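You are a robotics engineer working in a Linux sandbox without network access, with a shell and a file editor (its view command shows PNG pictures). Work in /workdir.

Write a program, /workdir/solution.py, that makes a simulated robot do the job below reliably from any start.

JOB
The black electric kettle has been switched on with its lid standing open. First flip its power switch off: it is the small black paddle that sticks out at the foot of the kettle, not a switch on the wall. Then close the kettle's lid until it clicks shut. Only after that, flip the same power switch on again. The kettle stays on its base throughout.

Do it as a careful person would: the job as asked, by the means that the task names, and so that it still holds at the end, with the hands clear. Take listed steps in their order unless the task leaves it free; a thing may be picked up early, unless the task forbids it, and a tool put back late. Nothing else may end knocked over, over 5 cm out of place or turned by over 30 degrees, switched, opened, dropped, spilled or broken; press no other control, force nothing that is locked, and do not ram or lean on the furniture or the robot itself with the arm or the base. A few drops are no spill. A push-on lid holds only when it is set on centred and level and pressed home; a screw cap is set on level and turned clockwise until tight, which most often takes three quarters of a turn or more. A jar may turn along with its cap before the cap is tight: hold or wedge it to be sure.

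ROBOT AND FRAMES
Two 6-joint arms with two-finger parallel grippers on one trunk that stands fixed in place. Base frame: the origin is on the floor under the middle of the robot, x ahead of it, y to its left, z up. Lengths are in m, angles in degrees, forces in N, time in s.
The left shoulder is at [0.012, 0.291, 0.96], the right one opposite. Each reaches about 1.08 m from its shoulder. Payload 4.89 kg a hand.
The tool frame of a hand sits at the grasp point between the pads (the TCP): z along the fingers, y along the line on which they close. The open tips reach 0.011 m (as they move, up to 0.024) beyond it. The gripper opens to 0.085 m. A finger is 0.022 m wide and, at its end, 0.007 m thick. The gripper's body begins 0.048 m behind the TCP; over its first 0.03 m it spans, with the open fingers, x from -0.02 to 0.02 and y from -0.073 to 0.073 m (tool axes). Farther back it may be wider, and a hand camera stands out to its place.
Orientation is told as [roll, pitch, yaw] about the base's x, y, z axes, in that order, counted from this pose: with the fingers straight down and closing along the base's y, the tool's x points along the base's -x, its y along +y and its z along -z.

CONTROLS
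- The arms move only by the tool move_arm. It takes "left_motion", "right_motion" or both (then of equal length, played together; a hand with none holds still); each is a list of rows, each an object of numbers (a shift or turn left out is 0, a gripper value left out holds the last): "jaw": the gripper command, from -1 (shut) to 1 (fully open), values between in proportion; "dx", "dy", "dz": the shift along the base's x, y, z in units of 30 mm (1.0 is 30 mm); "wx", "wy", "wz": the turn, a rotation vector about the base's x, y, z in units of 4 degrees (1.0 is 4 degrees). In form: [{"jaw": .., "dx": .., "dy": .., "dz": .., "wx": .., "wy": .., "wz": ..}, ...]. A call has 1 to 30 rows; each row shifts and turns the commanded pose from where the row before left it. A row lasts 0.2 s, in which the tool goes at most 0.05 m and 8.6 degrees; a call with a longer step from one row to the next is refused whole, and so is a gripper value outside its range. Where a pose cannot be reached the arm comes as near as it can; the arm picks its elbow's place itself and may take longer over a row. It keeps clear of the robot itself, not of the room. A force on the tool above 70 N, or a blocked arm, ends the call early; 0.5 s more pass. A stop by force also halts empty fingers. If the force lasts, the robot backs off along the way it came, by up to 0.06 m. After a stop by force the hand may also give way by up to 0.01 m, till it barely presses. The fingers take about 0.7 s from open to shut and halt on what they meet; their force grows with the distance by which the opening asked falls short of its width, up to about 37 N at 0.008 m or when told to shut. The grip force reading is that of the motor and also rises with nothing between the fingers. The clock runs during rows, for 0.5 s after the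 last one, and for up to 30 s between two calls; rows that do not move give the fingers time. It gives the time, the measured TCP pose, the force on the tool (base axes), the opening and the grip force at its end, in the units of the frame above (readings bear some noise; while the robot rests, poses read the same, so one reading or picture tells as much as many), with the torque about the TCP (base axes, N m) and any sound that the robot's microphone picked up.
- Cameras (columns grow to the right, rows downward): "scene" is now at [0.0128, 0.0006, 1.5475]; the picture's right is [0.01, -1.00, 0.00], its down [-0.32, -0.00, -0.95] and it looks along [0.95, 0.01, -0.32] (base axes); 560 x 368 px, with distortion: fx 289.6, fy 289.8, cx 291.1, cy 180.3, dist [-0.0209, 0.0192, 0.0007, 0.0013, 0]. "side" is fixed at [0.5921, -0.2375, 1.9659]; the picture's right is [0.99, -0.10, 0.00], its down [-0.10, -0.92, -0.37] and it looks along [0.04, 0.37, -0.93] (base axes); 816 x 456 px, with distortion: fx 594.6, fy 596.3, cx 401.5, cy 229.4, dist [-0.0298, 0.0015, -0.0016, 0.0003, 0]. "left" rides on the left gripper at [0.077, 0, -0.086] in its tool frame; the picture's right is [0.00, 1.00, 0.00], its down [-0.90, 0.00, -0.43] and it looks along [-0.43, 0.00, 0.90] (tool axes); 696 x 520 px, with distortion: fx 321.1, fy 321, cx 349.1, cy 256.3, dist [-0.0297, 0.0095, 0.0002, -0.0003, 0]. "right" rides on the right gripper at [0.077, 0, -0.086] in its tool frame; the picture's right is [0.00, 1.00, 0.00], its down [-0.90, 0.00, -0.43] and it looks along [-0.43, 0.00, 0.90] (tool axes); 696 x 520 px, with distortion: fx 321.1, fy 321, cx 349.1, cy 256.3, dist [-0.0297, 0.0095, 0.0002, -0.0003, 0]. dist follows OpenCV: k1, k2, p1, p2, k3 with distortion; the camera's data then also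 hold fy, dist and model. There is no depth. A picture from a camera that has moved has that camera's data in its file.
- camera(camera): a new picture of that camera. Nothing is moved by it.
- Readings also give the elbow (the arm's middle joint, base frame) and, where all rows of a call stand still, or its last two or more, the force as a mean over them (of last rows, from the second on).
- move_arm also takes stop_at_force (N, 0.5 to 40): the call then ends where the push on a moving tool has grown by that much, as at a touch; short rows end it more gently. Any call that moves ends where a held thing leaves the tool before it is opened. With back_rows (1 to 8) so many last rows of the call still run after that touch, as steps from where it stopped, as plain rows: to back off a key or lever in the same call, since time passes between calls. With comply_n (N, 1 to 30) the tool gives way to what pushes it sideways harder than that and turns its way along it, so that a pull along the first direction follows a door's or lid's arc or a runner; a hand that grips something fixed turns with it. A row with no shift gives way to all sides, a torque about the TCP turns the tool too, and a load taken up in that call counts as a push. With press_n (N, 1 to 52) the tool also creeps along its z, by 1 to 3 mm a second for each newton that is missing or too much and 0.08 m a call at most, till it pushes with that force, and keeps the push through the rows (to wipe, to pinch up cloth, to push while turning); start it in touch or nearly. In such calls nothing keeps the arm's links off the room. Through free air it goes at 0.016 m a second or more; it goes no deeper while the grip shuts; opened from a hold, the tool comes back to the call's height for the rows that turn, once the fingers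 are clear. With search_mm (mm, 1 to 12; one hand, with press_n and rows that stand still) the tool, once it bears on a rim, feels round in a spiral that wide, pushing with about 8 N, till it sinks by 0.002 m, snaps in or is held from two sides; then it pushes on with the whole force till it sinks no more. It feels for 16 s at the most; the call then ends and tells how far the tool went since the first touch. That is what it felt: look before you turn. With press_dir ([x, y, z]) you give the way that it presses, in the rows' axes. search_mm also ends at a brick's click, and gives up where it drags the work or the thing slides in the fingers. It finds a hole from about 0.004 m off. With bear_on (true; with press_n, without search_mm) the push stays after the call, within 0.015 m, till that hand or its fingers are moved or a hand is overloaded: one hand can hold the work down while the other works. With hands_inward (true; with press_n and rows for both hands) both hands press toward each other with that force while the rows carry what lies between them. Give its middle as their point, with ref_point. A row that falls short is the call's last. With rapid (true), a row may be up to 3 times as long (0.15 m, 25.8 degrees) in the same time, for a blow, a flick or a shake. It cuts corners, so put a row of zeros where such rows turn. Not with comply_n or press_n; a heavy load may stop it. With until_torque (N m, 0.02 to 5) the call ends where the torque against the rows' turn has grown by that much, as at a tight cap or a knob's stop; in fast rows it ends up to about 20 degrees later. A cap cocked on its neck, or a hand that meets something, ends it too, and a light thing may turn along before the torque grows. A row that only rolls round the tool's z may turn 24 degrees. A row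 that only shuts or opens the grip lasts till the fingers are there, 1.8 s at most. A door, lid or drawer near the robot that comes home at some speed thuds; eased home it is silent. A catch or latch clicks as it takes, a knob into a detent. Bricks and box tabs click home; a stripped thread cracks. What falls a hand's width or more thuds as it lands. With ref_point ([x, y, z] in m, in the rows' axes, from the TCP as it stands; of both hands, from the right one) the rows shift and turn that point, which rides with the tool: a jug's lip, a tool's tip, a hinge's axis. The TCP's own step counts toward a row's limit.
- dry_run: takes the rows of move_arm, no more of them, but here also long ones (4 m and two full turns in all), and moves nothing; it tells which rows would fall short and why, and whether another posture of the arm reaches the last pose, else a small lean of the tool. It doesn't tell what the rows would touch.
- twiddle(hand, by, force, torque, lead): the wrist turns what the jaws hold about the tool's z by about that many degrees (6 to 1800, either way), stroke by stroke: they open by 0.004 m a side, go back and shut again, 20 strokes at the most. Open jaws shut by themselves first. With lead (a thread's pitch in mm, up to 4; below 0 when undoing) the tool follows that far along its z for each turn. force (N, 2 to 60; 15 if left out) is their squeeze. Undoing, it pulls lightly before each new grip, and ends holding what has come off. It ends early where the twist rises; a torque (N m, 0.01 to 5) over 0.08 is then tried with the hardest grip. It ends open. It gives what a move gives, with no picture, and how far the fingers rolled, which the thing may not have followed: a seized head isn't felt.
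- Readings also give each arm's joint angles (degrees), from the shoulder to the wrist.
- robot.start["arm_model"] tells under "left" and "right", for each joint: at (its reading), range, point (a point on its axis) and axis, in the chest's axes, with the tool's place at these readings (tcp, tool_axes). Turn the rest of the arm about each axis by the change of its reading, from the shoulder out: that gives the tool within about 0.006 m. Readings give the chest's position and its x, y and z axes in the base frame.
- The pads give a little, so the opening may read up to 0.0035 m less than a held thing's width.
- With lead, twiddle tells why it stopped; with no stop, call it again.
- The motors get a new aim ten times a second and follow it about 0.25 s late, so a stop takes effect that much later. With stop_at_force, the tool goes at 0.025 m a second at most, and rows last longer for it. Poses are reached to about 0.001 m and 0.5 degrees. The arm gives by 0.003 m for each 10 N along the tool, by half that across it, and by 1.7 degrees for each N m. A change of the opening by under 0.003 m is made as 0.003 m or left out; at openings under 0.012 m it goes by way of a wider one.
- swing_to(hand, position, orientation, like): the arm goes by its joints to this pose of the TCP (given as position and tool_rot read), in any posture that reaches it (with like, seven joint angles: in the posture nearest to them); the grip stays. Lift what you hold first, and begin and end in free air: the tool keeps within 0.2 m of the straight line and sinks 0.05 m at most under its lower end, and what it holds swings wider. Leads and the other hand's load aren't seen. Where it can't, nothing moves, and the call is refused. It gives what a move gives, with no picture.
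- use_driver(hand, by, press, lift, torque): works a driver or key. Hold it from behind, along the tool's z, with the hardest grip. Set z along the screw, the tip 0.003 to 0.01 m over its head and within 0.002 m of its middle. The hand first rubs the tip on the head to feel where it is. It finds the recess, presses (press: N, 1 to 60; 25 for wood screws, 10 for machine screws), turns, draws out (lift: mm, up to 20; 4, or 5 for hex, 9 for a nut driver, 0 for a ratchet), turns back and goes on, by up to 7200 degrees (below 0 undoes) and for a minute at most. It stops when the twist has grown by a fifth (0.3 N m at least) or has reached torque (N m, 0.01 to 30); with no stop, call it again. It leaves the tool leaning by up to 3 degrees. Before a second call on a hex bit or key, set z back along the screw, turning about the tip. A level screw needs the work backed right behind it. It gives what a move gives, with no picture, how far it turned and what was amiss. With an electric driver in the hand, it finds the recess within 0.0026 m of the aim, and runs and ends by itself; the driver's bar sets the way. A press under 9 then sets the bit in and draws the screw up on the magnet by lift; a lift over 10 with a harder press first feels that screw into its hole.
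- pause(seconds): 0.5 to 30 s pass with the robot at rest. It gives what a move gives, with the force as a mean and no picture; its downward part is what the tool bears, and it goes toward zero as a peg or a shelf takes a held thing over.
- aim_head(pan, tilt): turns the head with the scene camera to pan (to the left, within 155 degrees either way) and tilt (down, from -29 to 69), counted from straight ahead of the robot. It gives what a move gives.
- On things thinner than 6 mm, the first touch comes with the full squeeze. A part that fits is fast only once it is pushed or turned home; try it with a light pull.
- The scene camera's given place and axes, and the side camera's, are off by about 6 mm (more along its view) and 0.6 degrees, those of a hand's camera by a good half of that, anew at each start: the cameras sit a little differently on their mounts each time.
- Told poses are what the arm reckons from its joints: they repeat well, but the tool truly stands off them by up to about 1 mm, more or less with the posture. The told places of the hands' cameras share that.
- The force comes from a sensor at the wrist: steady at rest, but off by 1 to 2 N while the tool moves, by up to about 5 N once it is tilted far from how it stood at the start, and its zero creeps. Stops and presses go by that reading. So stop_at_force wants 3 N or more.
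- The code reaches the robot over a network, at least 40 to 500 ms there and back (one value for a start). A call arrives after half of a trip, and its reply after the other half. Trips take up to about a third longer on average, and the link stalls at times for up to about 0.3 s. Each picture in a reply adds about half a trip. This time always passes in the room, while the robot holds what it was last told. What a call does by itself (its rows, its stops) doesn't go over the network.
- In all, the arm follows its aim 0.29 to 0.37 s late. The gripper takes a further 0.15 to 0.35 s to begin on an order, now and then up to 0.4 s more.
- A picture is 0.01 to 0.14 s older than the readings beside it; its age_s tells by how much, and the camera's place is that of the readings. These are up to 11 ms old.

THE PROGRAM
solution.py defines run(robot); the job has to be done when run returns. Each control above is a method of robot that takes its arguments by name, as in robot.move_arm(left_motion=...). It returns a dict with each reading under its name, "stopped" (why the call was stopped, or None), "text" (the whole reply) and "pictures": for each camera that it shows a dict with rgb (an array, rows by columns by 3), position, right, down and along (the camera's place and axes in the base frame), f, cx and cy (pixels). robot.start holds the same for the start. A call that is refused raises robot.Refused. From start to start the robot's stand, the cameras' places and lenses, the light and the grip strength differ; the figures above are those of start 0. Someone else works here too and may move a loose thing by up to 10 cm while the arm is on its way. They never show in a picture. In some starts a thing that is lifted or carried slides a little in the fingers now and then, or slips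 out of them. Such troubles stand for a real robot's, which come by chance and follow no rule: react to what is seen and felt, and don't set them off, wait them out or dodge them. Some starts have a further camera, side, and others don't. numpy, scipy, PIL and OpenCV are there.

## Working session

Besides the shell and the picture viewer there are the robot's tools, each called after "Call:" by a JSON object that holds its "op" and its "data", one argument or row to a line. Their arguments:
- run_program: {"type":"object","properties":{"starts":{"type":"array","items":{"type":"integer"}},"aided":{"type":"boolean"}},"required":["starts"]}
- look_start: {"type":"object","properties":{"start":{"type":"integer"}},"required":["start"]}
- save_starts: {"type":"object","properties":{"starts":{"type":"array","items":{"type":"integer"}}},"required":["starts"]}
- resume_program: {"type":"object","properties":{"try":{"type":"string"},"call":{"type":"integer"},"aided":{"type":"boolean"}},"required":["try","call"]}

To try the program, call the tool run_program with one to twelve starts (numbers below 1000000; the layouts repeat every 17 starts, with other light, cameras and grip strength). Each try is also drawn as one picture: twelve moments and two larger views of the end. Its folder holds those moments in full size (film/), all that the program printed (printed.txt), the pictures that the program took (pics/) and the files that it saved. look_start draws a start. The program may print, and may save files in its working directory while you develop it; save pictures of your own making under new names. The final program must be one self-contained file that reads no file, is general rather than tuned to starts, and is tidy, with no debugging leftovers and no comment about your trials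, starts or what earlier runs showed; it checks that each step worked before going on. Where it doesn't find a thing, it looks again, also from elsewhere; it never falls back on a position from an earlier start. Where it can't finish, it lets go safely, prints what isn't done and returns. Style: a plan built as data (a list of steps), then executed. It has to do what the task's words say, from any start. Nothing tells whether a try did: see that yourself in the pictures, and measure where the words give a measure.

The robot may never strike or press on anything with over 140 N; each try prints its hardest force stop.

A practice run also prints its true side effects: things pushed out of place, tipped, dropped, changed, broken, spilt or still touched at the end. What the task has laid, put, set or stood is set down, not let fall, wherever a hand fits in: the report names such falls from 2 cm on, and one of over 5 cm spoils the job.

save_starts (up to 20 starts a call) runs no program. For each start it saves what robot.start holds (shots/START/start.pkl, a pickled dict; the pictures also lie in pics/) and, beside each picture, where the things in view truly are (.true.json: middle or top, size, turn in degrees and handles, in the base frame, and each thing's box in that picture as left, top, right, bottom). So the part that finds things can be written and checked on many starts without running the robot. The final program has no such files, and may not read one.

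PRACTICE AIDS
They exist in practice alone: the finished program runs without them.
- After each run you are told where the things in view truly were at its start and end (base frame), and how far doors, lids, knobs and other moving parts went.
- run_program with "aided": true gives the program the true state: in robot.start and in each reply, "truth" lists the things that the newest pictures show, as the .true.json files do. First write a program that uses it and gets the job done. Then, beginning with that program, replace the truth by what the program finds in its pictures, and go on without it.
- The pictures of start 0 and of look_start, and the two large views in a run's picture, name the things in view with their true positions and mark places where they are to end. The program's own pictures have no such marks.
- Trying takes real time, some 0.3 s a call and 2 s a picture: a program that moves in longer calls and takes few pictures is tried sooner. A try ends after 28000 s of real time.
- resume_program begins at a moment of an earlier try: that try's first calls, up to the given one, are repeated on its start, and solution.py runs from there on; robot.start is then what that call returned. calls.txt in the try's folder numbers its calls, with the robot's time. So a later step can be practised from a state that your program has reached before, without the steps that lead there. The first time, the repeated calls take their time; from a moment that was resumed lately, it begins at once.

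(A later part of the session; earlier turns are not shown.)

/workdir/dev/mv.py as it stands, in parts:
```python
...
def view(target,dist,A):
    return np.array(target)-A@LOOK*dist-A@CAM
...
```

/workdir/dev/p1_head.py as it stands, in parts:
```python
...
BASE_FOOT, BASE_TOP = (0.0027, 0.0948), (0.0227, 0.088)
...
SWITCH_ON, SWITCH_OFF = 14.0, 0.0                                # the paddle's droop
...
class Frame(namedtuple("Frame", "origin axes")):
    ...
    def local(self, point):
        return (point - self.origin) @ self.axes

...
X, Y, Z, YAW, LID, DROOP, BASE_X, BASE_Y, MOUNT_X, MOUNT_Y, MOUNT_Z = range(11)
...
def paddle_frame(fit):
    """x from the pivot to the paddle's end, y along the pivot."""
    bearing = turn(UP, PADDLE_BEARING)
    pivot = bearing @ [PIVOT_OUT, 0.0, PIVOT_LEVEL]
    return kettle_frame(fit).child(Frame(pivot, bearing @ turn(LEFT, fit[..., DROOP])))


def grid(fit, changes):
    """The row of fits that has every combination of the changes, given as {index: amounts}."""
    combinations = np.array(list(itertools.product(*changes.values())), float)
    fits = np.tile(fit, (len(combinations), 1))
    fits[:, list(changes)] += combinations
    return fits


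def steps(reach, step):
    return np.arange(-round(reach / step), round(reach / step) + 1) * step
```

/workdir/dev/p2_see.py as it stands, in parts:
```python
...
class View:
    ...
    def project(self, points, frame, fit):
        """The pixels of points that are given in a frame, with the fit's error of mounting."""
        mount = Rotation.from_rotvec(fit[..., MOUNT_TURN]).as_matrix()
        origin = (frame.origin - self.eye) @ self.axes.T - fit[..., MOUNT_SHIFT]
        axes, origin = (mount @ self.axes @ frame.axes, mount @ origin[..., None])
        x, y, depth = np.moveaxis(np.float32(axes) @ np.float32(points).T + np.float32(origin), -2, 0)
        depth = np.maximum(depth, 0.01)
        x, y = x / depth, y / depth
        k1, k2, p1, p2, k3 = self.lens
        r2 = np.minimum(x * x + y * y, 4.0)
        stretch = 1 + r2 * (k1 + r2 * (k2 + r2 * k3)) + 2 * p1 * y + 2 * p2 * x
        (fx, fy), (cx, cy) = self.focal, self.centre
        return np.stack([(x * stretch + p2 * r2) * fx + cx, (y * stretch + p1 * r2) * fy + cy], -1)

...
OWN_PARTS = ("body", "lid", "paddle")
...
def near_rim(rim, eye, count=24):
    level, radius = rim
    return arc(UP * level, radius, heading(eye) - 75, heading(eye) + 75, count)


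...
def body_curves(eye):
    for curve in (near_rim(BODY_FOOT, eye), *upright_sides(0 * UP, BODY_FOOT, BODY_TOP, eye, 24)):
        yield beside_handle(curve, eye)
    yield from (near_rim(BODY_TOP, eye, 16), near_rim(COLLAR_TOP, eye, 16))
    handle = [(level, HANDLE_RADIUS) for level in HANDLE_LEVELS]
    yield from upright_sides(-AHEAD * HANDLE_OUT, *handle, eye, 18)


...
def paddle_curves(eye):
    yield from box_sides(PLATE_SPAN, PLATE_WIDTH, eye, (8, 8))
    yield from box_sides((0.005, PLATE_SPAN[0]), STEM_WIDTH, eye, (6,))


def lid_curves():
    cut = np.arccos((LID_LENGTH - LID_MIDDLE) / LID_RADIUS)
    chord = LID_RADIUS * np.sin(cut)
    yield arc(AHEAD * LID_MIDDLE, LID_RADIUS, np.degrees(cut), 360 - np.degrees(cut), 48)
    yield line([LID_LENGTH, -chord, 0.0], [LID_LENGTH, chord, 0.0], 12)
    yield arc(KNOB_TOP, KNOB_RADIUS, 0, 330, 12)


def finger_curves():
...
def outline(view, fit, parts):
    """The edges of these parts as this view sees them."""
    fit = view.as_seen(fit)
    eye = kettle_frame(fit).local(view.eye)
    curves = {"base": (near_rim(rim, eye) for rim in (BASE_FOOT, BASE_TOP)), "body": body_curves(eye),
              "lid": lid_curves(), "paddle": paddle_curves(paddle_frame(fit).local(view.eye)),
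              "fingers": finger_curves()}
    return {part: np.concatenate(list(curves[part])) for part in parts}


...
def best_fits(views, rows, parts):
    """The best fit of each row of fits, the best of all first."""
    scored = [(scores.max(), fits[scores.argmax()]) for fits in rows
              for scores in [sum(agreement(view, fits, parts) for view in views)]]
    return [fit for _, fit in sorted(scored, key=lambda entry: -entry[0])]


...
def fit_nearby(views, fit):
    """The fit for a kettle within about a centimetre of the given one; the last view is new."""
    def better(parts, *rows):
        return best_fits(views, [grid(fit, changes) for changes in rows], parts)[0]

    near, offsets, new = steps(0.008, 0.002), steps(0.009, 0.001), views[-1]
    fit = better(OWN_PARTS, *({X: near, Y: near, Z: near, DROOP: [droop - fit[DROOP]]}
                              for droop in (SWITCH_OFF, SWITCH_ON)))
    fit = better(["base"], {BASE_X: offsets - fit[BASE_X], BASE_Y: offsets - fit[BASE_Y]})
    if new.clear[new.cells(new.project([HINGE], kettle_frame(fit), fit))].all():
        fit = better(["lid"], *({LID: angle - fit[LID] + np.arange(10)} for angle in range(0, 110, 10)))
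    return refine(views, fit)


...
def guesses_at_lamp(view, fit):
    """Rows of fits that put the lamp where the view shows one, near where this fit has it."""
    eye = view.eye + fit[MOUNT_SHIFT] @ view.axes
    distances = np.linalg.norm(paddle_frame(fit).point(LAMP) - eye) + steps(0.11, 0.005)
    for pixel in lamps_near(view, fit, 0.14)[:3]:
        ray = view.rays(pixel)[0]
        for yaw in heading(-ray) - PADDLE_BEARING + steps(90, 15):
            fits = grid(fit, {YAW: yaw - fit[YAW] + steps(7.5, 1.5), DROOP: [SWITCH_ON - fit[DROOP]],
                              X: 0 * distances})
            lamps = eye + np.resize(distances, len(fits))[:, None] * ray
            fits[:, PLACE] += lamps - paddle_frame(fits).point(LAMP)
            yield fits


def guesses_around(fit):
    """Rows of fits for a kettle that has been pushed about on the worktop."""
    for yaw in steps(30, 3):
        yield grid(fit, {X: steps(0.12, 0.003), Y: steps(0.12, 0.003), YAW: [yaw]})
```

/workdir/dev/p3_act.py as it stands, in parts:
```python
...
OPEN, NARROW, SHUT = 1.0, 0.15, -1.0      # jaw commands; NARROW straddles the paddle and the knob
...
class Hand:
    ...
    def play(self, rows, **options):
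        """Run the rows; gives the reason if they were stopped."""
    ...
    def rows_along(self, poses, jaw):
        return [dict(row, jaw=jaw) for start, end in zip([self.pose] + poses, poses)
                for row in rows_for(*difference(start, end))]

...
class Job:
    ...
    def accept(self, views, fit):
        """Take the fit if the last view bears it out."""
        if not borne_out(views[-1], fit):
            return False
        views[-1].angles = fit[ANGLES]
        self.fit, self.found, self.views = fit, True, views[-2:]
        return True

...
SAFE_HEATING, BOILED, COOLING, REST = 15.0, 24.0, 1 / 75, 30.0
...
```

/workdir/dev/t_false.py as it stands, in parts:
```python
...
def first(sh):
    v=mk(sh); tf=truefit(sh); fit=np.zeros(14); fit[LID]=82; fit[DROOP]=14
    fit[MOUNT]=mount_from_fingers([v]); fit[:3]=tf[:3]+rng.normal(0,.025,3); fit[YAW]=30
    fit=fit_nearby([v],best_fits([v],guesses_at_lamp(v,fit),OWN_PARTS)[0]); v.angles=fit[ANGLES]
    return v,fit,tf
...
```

Call:
{"op": "run_program", "data": {
  "starts": [14,18],
  "aided": true
}}

```text
start 14: the program ran to its end; ended at 819 s after 75 calls; force stops 0; side effects: none; picture: runs/021_start14/film.png
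truly, at the start (base frame, m): kettle switch middle [0.804, 0.024, 0.94], turned to 14.0 degrees (shut 0.0, open 14.0); kettle lid middle [0.803, -0.074, 1.183], turned to 81.9 degrees (shut 0.0, open 82.0)
truly, at the end (base frame, m): kettle switch middle [0.803, 0.023, 0.939], turned to 14.0 degrees (shut 0.0, open 14.0); kettle lid middle [0.853, -0.074, 1.125], turned to -0.0 degrees (shut 0.0, open 82.0); electric kettle middle [0.825, -0.073, 1.024], turned 179.0 degrees; brew head clamp lever middle [0.805, -0.263, 1.182], turned to 0.0 degrees (shut 0.0, open 80.0); espresso machine power button middle [0.726, -0.311, 1.162], slid to -0.0 (shut 0.0, open 0.003); kettle base middle [0.854, -0.078, 0.921], turned 90.0 degrees; espresso machine single shot button middle [0.726, -0.353, 1.162], slid to -0.0 (shut 0.0, open 0.003); coffee filter holder middle [0.847, -0.339, 1.234], turned 80.0 degrees; brew head seal middle [0.79, -0.353, 1.103], slid to 0.0 (shut 0.0, open 0.012); espresso machine double shot button middle [0.726, -0.395, 1.162], slid to -0.0 (shut 0.0, open 0.003); steel frothing jug middle [0.786, -0.333, 0.993], turned -90.0 degrees; espresso machine middle [0.875, -0.353, 1.062], turned -90.0 degrees; kettle cord middle [1.019, 0.051, 0.974]; espresso machine plug middle [1.07, 0.146, 1.166], turned -90.0 degrees
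truly, parts that move: kettle switch turns from 0 (shut) to 14 (open) degrees: 14 at the start, 0 to 14 on the way, 14 at the end; kettle lid turns from 0 (shut) to 82 (open) degrees: 81.9 at the start, -0 to 81.9 on the way, -0 at the end; brew head clamp lever turns from 0 (shut) to 80 (open) degrees: 0 at the start, 0 to 0 on the way, 0 at the end; espresso machine power button slides from 0 (shut) to 3 (open) mm: -0 at the start, -0 to -0 on the way, -0 at the end; glass cupboard lower left flap turns from 0 (shut) to 88 (open) degrees: 0 at the start, 0 to 0 on the way, 0 at the end; kettle socket switch turns from 0 (shut) to 14 (open) degrees: 14 at the start, 14 to 14 on the way, 14 at the end; espresso machine socket switch turns from 0 (shut) to 14 (open) degrees: 14 at the start, 14 to 14 on the way, 14 at the end; pan top drawer slides from 0 (shut) to 445 (open) mm: 0 at the start, 0 to 0 on the way, 0 at the end
hard press: the lid doesn't click shut
Trying to switch the kettle on again: forced.
Done: the kettle was switched off, its lid clicked shut, and it is switched on again.

start 18: the program ran to its end; ended at 808 s after 76 calls; force stops 0; side effects: none; picture: runs/021_start18/film.png
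truly, at the start (base frame, m): kettle switch middle [0.754, 0.024, 0.94], turned to 14.0 degrees (shut 0.0, open 14.0); kettle lid middle [0.753, -0.074, 1.183], turned to 81.9 degrees (shut 0.0, open 82.0); espresso machine power button middle [0.676, -0.311, 1.162], slid to -0.0 (shut 0.0, open 0.003); espresso machine single shot button middle [0.676, -0.353, 1.162], slid to -0.0 (shut 0.0, open 0.003); brew head clamp lever middle [0.755, -0.263, 1.182], turned to 0.0 degrees (shut 0.0, open 80.0); espresso machine double shot button middle [0.676, -0.395, 1.162], slid to -0.0 (shut 0.0, open 0.003)
truly, at the end (base frame, m): kettle switch middle [0.754, 0.023, 0.939], turned to 14.0 degrees (shut 0.0, open 14.0); kettle lid middle [0.803, -0.074, 1.125], turned to -0.0 degrees (shut 0.0, open 82.0); electric kettle middle [0.775, -0.073, 1.024], turned 179.0 degrees; brew head clamp lever middle [0.755, -0.263, 1.182], turned to 0.0 degrees (shut 0.0, open 80.0); espresso machine power button middle [0.676, -0.311, 1.162], slid to -0.0 (shut 0.0, open 0.003); kettle base middle [0.804, -0.078, 0.921], turned 90.0 degrees; espresso machine single shot button middle [0.676, -0.353, 1.162], slid to -0.0 (shut 0.0, open 0.003); coffee filter holder middle [0.797, -0.339, 1.234], turned 80.0 degrees; brew head seal middle [0.74, -0.353, 1.103], slid to 0.0 (shut 0.0, open 0.012); espresso machine double shot button middle [0.676, -0.395, 1.162], slid to -0.0 (shut 0.0, open 0.003); steel frothing jug middle [0.736, -0.333, 0.993], turned -90.0 degrees; kettle plug middle [1.02, 0.072, 1.166], turned -90.0 degrees; kettle cord middle [0.97, 0.051, 0.974]; espresso machine middle [0.825, -0.353, 1.062], turned -90.0 degrees; air fryer left temperature dial middle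 [0.678, -0.547, 1.15], turned to 160.0 degrees (shut 0.0, open 240.0); espresso machine plug middle [1.02, 0.146, 1.166], turned -90.0 degrees
truly, parts that move: kettle switch turns from 0 (shut) to 14 (open) degrees: 14 at the start, 0 to 14 on the way, 14 at the end; kettle lid turns from 0 (shut) to 82 (open) degrees: 81.9 at the start, -0 to 81.9 on the way, -0 at the end; espresso machine power button slides from 0 (shut) to 3 (open) mm: -0 at the start, -0 to -0 on the way, -0 at the end; espresso machine single shot button slides from 0 (shut) to 3 (open) mm: -0 at the start, -0 to -0 on the way, -0 at the end; brew head clamp lever turns from 0 (shut) to 80 (open) degrees: 0 at the start, 0 to 0 on the way, 0 at the end; espresso machine double shot button slides from 0 (shut) to 3 (open) mm: -0 at the start, -0 to -0 on the way, -0 at the end; glass cupboard lower left flap turns from 0 (shut) to 88 (open) degrees: 0 at the start, 0 to 0 on the way, 0 at the end; kettle socket switch turns from 0 (shut) to 14 (open) degrees: 14 at the start, 14 to 14 on the way, 14 at the end
hard press: the lid doesn't click shut
Trying to switch the kettle on again: forced.
Done: the kettle was switched off, its lid clicked shut, and it is switched on again.
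```

```bash
cd /workdir; for s in 14 18; do echo "== $s"; grep -vE "pause.*\[\]$|camera rows|FIT" runs/021_start$s/log.txt | sed -e 's/ move_arm//' -e "s/'stop_at_force'/saf/" -e 's/true //g' -e 's/None \[\]//' -e 's/hinge.*//' -e 's/stopped in.*/STOP/'| cut -c1-110 | awk 'NR<7 || NR>10' | awk '!/rows 3 \{\}/ || NR%3==0 || /click/'; done
```

```text
== 14
2.5 rows 7 {} [0.5933, 0.0922, 1.2158] F [2.3, 0.6, -0.5] w 0.0851 
6.4 rows 11 {} [0.7793, 0.0605, 0.9927] F [1.7, 0.3, 0.0] w 0.0851 
10.8 rows 3 {saf: 5} [0.7993, 0.0322, 0.9448] F [1.7, -0.1, 0.2] w 0.0492 
13.1 rows 1 {} [0.7992, 0.0323, 0.9449] F [1.4, -0.2, 0.6] w 0.0257 
14.8 rows 3 {saf: 25} [0.8002, 0.032, 0.9558] F [0.6, 0.9, 0.4] w 0.0257 None ['heard: click']
19.1 rows 14 {} [0.6483, -0.0025, 1.1864] F [3.0, 0.1, -1.0] w 0.0851 
37.9 rows 23 {saf: 4} [0.8509, -0.0735, 1.1568] F [2.8, -0.2, 0.4] w 0.0495 STOP
41.2 rows 3 {} [0.851, -0.0741, 1.156] F [3.5, 0.8, 5.4] w 0.0495 
46.1 rows 3 {} [0.851, -0.0735, 1.1535] F [4.7, 0.1, 10.7] w 0.0495 None ['heard: click']
51.6 rows 3 {} [0.8499, -0.0742, 1.1533] F [3.1, -0.4, 20.4] w 0.0469 
56.5 rows 3 {} [0.8494, -0.0741, 1.1531] F [6.1, 0.3, 27.1] w 0.0469 
61.5 rows 3 {} [0.8491, -0.0737, 1.153] F [7.0, -1.1, 37.3] w 0.0469 
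66.3 rows 3 {} [0.8487, -0.0736, 1.1527] F [8.5, -1.2, 45.9] w 0.0472 
69.3 rows 4 {} [0.8513, -0.0734, 1.1805] F [3.0, 0.3, -1.4] w 0.0492 STOP
72.1 rows 9 {} [0.6331, -0.0722, 1.1867] F [2.6, 0.2, -1.2] w 0.0851 
76.5 rows 14 {} [0.7891, 0.0505, 1.0091] F [0.8, -0.1, -0.6] w 0.0851 
80.8 rows 3 {saf: 5} [0.7975, 0.0333, 0.9558] F [1.0, -0.2, -0.1] w 0.0492 
83.1 rows 1 {} [0.7974, 0.0332, 0.9562] F [1.4, -0.3, 0.2] w 0.0257 
84.9 rows 3 {saf: 25} [0.7972, 0.0332, 0.9438] F [2.4, 1.5, 0.8] w 0.0257 None ['heard: click']
89.1 rows 14 {} [0.6484, 0.0054, 1.1835] F [2.9, 0.1, -1.5] w 0.0851 
91.5 rows 4 {} [0.5935, 0.094, 1.2107] F [2.6, -0.1, -1.4] w 0.0851 
123.1 pause rows 0 {'seconds': 30.0} [0.5935, 0.0937, 1.2106] F [2.1, 0.2, -1.4] w 0.0851 None ['heard: click'
805.2 rows 11 {} [0.7811, 0.0589, 0.9906] F [2.2, -0.4, -0.3] w 0.0851 
809.2 rows 3 {saf: 5} [0.7992, 0.0305, 0.9543] F [1.2, -0.6, 0.0] w 0.0492 
811.8 rows 1 {} [0.7992, 0.0305, 0.9545] F [1.6, -1.4, 0.2] w 0.0257 
813.5 rows 3 {saf: 25} [0.7986, 0.0308, 0.9434] F [5.5, -1.1, 0.4] w 0.0257 None ['heard: click']
818.0 rows 14 {} [0.6488, 0.0011, 1.1831] F [3.4, 0.0, -1.3] w 0.0851 
== 18
2.2 rows 7 {} [0.5512, 0.0962, 1.209] F [-0.1, 0.0, 0.3] w 0.0853 
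5.7 rows 11 {} [0.7337, 0.0605, 0.9932] F [0.2, -0.7, 0.6] w 0.0853 
9.3 rows 3 {saf: 5} [0.7495, 0.0324, 0.9454] F [-0.1, -0.2, 0.1] w 0.0492 
11.6 rows 1 {} [0.7495, 0.0325, 0.9456] F [-1.3, -0.1, 0.7] w 0.026 
13.1 rows 3 {saf: 25} [0.7508, 0.032, 0.9566] F [-0.1, 2.1, -1.4] w 0.0256 None ['heard: click']
17.3 rows 14 {} [0.6002, 0.0037, 1.1879] F [0.9, 0.2, 0.8] w 0.0848 
34.4 rows 23 {saf: 4} [0.8017, -0.0745, 1.1578] F [0.3, 0.4, 1.5] w 0.0488 STOP
37.2 rows 3 {} [0.8016, -0.0745, 1.1571] F [1.4, -0.1, 6.3] w 0.0492 
41.4 rows 3 {} [0.8019, -0.0742, 1.1545] F [0.5, -0.2, 11.4] w 0.0492 None ['heard: click']
45.6 rows 3 {} [0.8014, -0.074, 1.1542] F [3.6, -0.2, 21.3] w 0.0496 
51.3 rows 3 {} [0.8005, -0.0741, 1.1537] F [2.6, -0.4, 29.5] w 0.0488 
57.1 rows 3 {} [0.7995, -0.0737, 1.1533] F [0.5, 1.5, 38.1] w 0.048 
63.1 rows 3 {} [0.8001, -0.0741, 1.1515] F [1.4, -0.1, 45.6] w 0.0572 
69.2 rows 4 {} [0.802, -0.0742, 1.1825] F [-0.1, -0.2, 0.4] w 0.0472 STOP
71.8 rows 9 {} [0.5864, -0.0712, 1.1881] F [0.3, -0.2, 0.7] w 0.0853 
75.8 rows 14 {} [0.7391, 0.0512, 1.012] F [0.2, -0.4, 0.8] w 0.0853 
79.5 rows 3 {saf: 5} [0.7485, 0.0324, 0.9566] F [0.1, 0.0, 0.3] w 0.0492 
81.1 rows 1 {} [0.7485, 0.0325, 0.9566] F [1.3, -0.5, 0.1] w 0.026 
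82.6 rows 3 {saf: 25} [0.7485, 0.0331, 0.9449] F [0.7, -2.3, 3.5] w 0.0256 None ['heard: click']
86.6 rows 14 {} [0.5994, 0.0069, 1.1867] F [0.6, 0.7, 0.7] w 0.0853 
88.5 rows 4 {} [0.5458, 0.0977, 1.2137] F [-0.5, 0.1, 0.4] w 0.0853 
119.6 pause rows 0 {'seconds': 30.0} [0.5458, 0.0976, 1.2137] F [-0.6, 0.5, 0.5] w 0.0853 None ['heard: click'
797.0 rows 11 {} [0.7353, 0.0608, 0.9912] F [-1.1, 0.7, 0.9] w 0.0853 
800.3 rows 3 {saf: 5} [0.7493, 0.0309, 0.9557] F [-0.6, -0.1, 0.1] w 0.0492 
802.6 rows 1 {} [0.7493, 0.0311, 0.9559] F [0.5, 0.3, 0.1] w 0.026 
804.0 rows 3 {saf: 25} [0.7495, 0.0316, 0.9446] F [1.2, 0.0, 2.5] w 0.0256 None ['heard: click']
808.0 rows 14 {} [0.6012, 0.0045, 1.1838] F [0.0, 1.0, -0.6] w 0.0853 
```

```bash
cd /workdir; grep -h "rows 4 {}.*stopped" runs/021_start*/log.txt; grep -h "stopped" runs/01[4589]_*/log.txt | sed -e 's/.*stopped in row [0-9]*/row/' | cut -c1-80 | sort | uniq -c
```

```text
69.3 move_arm rows 4 {} [0.8513, -0.0734, 1.1805] F [3.0, 0.3, -1.4] w 0.0492 stopped in row 4 (left hand): the held thing left the tool; the commanded pose is now the measured one []
69.2 move_arm rows 4 {} [0.802, -0.0742, 1.1825] F [-0.1, -0.2, 0.4] w 0.0472 stopped in row 4 (left hand): the held thing left the tool; the commanded pose is now the measured one []
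     16 row (left hand): the force on the tool changed by as much as was asked; the comm
```

```bash
cd /workdir; cat dev/p1_head.py dev/p2_see.py dev/p3_act.py > solution.py; python -m pyflakes solution.py 2>&1 | head; python - <<'EOF'
import ast,re
src=open('/workdir/solution.py').read(); t=ast.parse(src)
names=set()
for n in ast.walk(t):
    if isinstance(n,(ast.FunctionDef,ast.ClassDef)): names.add(n.name)
for n in t.body:
    if isinstance(n,ast.Assign):
        for x in ast.walk(n.targets[0]):
            if isinstance(x,ast.Name): names.add(x.id)
print('used once:',[n for n in names if len(re.findall(r'\b'+n+r'\b',src))<2])
print(len(src.splitlines()),'lines; long:',[(i+1,len(l)) for i,l in enumerate(src.splitlines()) if len(l)>100])
EOF
sed -n '/^class Job/,$p' solution.py
```

```text
python3.13: No module named pyflakes
used once: ['run']
809 lines; long: [(147, 102), (341, 102), (442, 104), (460, 101), (627, 102), (667, 101), (683, 101)]
class Job:
    """What is known about the kettle, and where the work stands."""

    def __init__(self, robot):
        self.robot = robot
        self.left, self.right = Hand(robot, "left"), Hand(robot, "right")
        self.tool = View(robot.start["pictures"]["left"]).camera.relative(self.left.pose)
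        self.fit, self.found = None, False
        self.views = []         # the last ones since the kettle was touched
        self.way_out = []       # the poses by which the left hand gets clear
        self.latched = False
        self.heated = 0.0       # for so many seconds the water has been heated

    def picture(self):
        return View(self.robot.camera(camera="left")["pictures"]["left"], self.tool)

    def accept(self, views, fit):
        """Take the fit if the last view bears it out."""
        if not borne_out(views[-1], fit):
            return False
        views[-1].angles = fit[ANGLES]
        self.fit, self.found, self.views = fit, True, views[-2:]
        return True

    def measure(self):
        views = self.views + [self.picture()]
        if not self.accept(views, fit_nearby(views, self.fit)):
            raise NotDone("the picture doesn't show the kettle where it was")

    def switch_position(self):
        """How the switch stood in the last picture, by both its paddle and its lamp."""
        drooping = self.fit[DROOP] > (SWITCH_ON + SWITCH_OFF) / 2
        if drooping != (len(lamps_near(self.views[-1], self.fit, 0.008)) > 0):
            raise NotDone("the paddle and its lamp don't agree")
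        return SWITCH_ON if drooping else SWITCH_OFF

    def viewpoint(self, bearing):
        """The viewpoint at which the hand points along this bearing of the kettle."""
        return viewpoint(self.fit[PLACE] + 0.165 * UP, self.fit[YAW] + bearing)

    def way_round(self, bearing):
        """Viewpoints that lead round the kettle from where the hand is."""
        sweep = (self.fit[YAW] + bearing - heading(self.left.pose.axes[:, 2]) + 180) % 360 - 180
        to_go = np.linspace(sweep, 0, int(abs(sweep) / 45) + 2)[1:]
        return [self.viewpoint(bearing - angle) for angle in to_go]

    def withdraw(self):
        """Let go, and go back the way that the hand came in."""
        way, self.way_out, self.views = self.way_out, [], []
        if way:
            self.left.play([{"jaw": NARROW}] + self.left.rows_along(way, OPEN) + [{}])


# ------------------------------------------------------------------------------------------- steps

SURVEY = [((0.45, 0.22, 1.25), -15), ((0.44, 0.08, 1.23), -30), ((0.42, 0.34, 1.25), 20)]
WORKTOP_LEVELS = (0.6, 1.05)
FACING_PADDLE, BESIDE_PADDLE, BEHIND_LID = PADDLE_BEARING - 180, PADDLE_BEARING - 140, 0.0
RIGHT_HAND_ASIDE = Frame(np.array([0.30, -0.42, 1.33]), hand_axes(0, 90))
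PRESS_STEP, MOST_PRESS, LID_DOWN = 0.002, 48.0, 6.0

# With its lid shut, a kettle trips its own switch as it boils, so water that is close to the boil
# has to rest first. Heat is counted in seconds of heating; COOLING is what a second's rest takes off.
SAFE_HEATING, BOILED, COOLING, REST = 15.0, 24.0, 1 / 75, 30.0


def surveys(job):
    """Sets of pictures of the room: those of the start, then with more from other places."""
    views = {name: View(picture) for name, picture in job.robot.start["pictures"].items()}
    yield list(views.values())
    for place, azimuth in SURVEY:
        job.left.go([Frame(np.array(place), hand_axes(azimuth, 55))])
        job.robot.aim_head(pan=azimuth, tilt=30)
        views[place] = job.picture()
        views["scene"] = View(job.robot.camera(camera="scene")["pictures"]["scene"])
        yield list(views.values())


def leads(job):
    """Rough fits: where the kettle was last seen, or else where the cameras agree on its lamp."""
    if job.fit is not None:
        yield job.fit.copy()
        return
    for views in surveys(job):
        places = [place for place in lamp_places(views) if np.linalg.norm(place - SHOULDER) < REACH
                  and WORKTOP_LEVELS[0] < place[2] < WORKTOP_LEVELS[1]]
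        if places:
            fit = 0 * FIT_SPREAD
            fit[ANGLES] = LID_OPEN, SWITCH_ON
            fit[PLACE] = places[0] - paddle_frame(fit).point(LAMP)
            yield fit


def find_kettle(job):
    pictures = []
    for lead in leads(job):
        lamp = paddle_frame(lead).point(LAMP)
        for aside in (0, -25):
            job.left.go([viewpoint(lamp + 0.16 * UP, heading(lamp - SHOULDER) + aside)])
            view = job.picture()
            pictures.append(view)
            lead[MOUNT] = mount_from_fingers(pictures)
            searches = [guesses_at_lamp(view, lead)] + [guesses_around(lead)] * (job.fit is not None)
            for guesses in searches:
                for guess in best_fits([view], guesses, OWN_PARTS)[:3]:
                    if job.accept([view], fit_nearby([view], guess)):
                        return


def check_found(job):
    if not job.found:
        raise NotDone("no picture shows the kettle")


def push_paddle(hand, pose):
    """Bring the pinched paddle to the pose till it clicks, making up for what the arm gives."""
    clicks = hand.clicks
    for _ in range(3):
        if hand.play(hand.rows_along([pose], SHUT) + [{}], stop_at_force=25) or hand.clicks > clicks:
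            return


def flip_switch(job, position):
    """Pinch the paddle by its sides and turn it about its pivot, unless it already stands so."""
    left = job.left
    job.way_out = [job.viewpoint(FACING_PADDLE), job.viewpoint(BESIDE_PADDLE)]
    left.go(job.way_round(FACING_PADDLE) + [pinch_pose(job.fit, standoff=0.06)])
    job.measure()
    if job.switch_position() == position:
        return
    job.way_out.insert(0, left.pose)
    left.go([pinch_pose(job.fit)], NARROW, stop_at_force=5)
    left.play([{"jaw": SHUT}])
    if abs(left.reading("width") - PLATE_WIDTH) > 0.005:
        raise NotDone("the fingers missed the paddle")
    job.fit[DROOP] = position
    push_paddle(left, pinch_pose(job.fit))


def switch_off(job):
    flip_switch(job, SWITCH_OFF)
    job.heated = min(job.left.reply["clock"] - job.robot.start["clock"], BOILED)
    job.withdraw()


def switch_on(job):
    while job.heated > SAFE_HEATING:
        job.robot.pause(seconds=REST)
        job.heated -= REST * COOLING
    flip_switch(job, SWITCH_ON)
    job.heated = BOILED
    job.withdraw()


def check_switch(job, position):
    job.measure()
    if job.switch_position() != position:
        raise NotDone("the switch is still the other way")


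def make_room(job):
    job.right.play(job.right.rows_along([RIGHT_HAND_ASIDE], OPEN) + [{}])


def check_room(job):
    if not job.right.is_at(RIGHT_HAND_ASIDE):
        raise NotDone("the right hand is still in the way")


def press_lid(hand, clicks):
    """Feel for the lid, press it down step by step till it has clicked, and lift off again."""
    unloaded, pressed = hand.reading("force")[2], 0.0
    try:
        if not hand.rise(-0.04, PRESS_STEP, stop_at_force=4):
            raise NotDone("the fingers found no lid to press")
        while hand.clicks == clicks:
            if hand.reading("force")[2] - unloaded > MOST_PRESS or pressed > 0.04:
                raise NotDone("the lid doesn't click shut")
            hand.rise(-PRESS_STEP)
            pressed += PRESS_STEP
    finally:
        hand.rise(pressed + 0.025)


def close_lid(job):
    """Tip the lid over along its arc, then press it home."""
    left = job.left
    left.go(job.way_round(BEHIND_LID))
    job.measure()
    if job.latched and job.fit[LID] < LID_DOWN:
        return
    job.latched, clicks = False, left.clicks
    sweep = [lid_pose(job.fit, angle) for angle in np.linspace(max(job.fit[LID], 45) + 28, 25, 18)]
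    behind = sweep[0].shifted(-0.06 * kettle_frame(job.fit).axes[:, 0])
    job.way_out = [left.pose]
    left.go([behind], NARROW)
    job.way_out.insert(0, behind)
    left.go(sweep, NARROW, stop_at_force=6)
    press_lid(left, clicks)
    job.latched = True
    job.withdraw()


def check_lid(job):
    job.measure()
    if job.fit[LID] > LID_DOWN:
        raise NotDone("the lid still stands open")


# ---------------------------------------------------------------------------------------- the plan

Step = namedtuple("Step", "name action check")
FIND = Step("find the kettle", find_kettle, check_found)
PLAN = [
    FIND,
    Step("switch the kettle off", switch_off, partial(check_switch, position=SWITCH_OFF)),
    Step("take the right hand aside", make_room, check_room),
    Step("close the lid", close_lid, check_lid),
    Step("switch the kettle on again", switch_on, partial(check_switch, position=SWITCH_ON)),
]
ATTEMPTS = 3


def carry_out(job, step):
    """Do a step and check it; after trouble get clear, look for the kettle anew and try again."""
    for _ in range(ATTEMPTS):
        try:
            for part in [step] if job.found or step is FIND else [FIND, step]:
                part.action(job)
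                part.check(job)
            return True
        except (NotDone, job.robot.Refused) as trouble:
            print(f"Trying to {step.name}: {trouble}.")
            job.withdraw()
            job.found = False
    return False


def run(robot):
    job = Job(robot)
    for number, step in enumerate(PLAN):
        if not carry_out(job, step):
            print("Not done: " + "; ".join(step.name for step in PLAN[number:]) + ".")
            return
    print("Done: the kettle was switched off, its lid clicked shut, and it is switched on again.")
```

```bash
cd /workdir; python - <<'EOF'
def sub(path, pairs):
    s=open(path).read()
    for a,b in pairs:
        assert s.count(a)==1,(a,s.count(a))
        s=s.replace(a,b)
    open(path,'w').write(s)
sub('dev/p3_act.py',[
('''# With its lid shut, a kettle trips its own switch as it boils, so water that is close to the boil
# has to rest first. Heat is counted in seconds of heating; COOLING is what a second's rest takes off.
''','''# With its lid shut, a kettle trips its own switch as it boils, so water that is close to the boil
# has to rest first. Heat is counted in seconds of heating; a second's rest takes COOLING off it.
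'''),
('"""Sets of pictures of the room: those of the start, then with more from other places."""',
 '"""Sets of pictures of the room: the first ones, then with more from other places."""'),
('''    """Rough fits: where the kettle was last seen, or else where the cameras agree on its lamp."""
    if job.fit is not None:
        yield job.fit.copy()
        return
''','''    """Rough fits: where the kettle was last seen, then where the cameras agree on its lamp."""
    if job.fit is not None:
        yield job.fit.copy()
'''),
('''def find_kettle(job):
''','''def guesses(job, view, lead):
    """Likely fits: at a lit lamp and, once the kettle has been seen, all round the lead."""
    yield from best_fits([view], guesses_at_lamp(view, lead), OWN_PARTS)[:3]
    if job.fit is not None:
        yield from best_fits([view], guesses_around(lead), OWN_PARTS)[:3]


def find_kettle(job):
'''),
('''            searches = [guesses_at_lamp(view, lead)] + [guesses_around(lead)] * (job.fit is not None)
            for guesses in searches:
                for guess in best_fits([view], guesses, OWN_PARTS)[:3]:
                    if job.accept([view], fit_nearby([view], guess)):
                        return
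''','''            for guess in guesses(job, view, lead):
                if job.accept([view], fit_nearby([view], guess)):
                    return
'''),
('''        if hand.play(hand.rows_along([pose], SHUT) + [{}], stop_at_force=25) or hand.clicks > clicks:
            return
''','''        stopped = hand.play(hand.rows_along([pose], SHUT) + [{}], stop_at_force=25)
        if stopped or hand.clicks > clicks:
            return
'''),
('pressed > 0.04:','pressed > 0.05:'),
])
sub('dev/p2_see.py',[
('''        x, y, depth = np.moveaxis(np.float32(axes) @ np.float32(points).T + np.float32(origin), -2, 0)
''','''        seen = np.float32(axes) @ np.float32(points).T + np.float32(origin)
        x, y, depth = np.moveaxis(seen, -2, 0)
'''),
('''    curves = {"base": (near_rim(rim, eye) for rim in (BASE_FOOT, BASE_TOP)), "body": body_curves(eye),
              "lid": lid_curves(), "paddle": paddle_curves(paddle_frame(fit).local(view.eye)),
              "fingers": finger_curves()}
''','''    curves = {"base": (near_rim(rim, eye) for rim in (BASE_FOOT, BASE_TOP)),
              "body": body_curves(eye), "lid": lid_curves(), "fingers": finger_curves(),
              "paddle": paddle_curves(paddle_frame(fit).local(view.eye))}
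'''),
('''        fit = better(["lid"], *({LID: angle - fit[LID] + np.arange(10)} for angle in range(0, 110, 10)))
''','''        fit = better(["lid"], *({LID: row - fit[LID]} for row in np.arange(110).reshape(-1, 10)))
'''),
('''            fits = grid(fit, {YAW: yaw - fit[YAW] + steps(7.5, 1.5), DROOP: [SWITCH_ON - fit[DROOP]],
                              X: 0 * distances})
''','''            fits = grid(fit, {YAW: yaw - fit[YAW] + steps(7.5, 1.5),
                              DROOP: [SWITCH_ON - fit[DROOP]], X: 0 * distances})
'''),
])
EOF
cat dev/p1_head.py dev/p2_see.py dev/p3_act.py > solution.py; python -c "import solution"; awk 'length>100' solution.py; grep -n -iE "truth|open\(|pickle|debug|trial" solution.py
```

```text
(no output)
```

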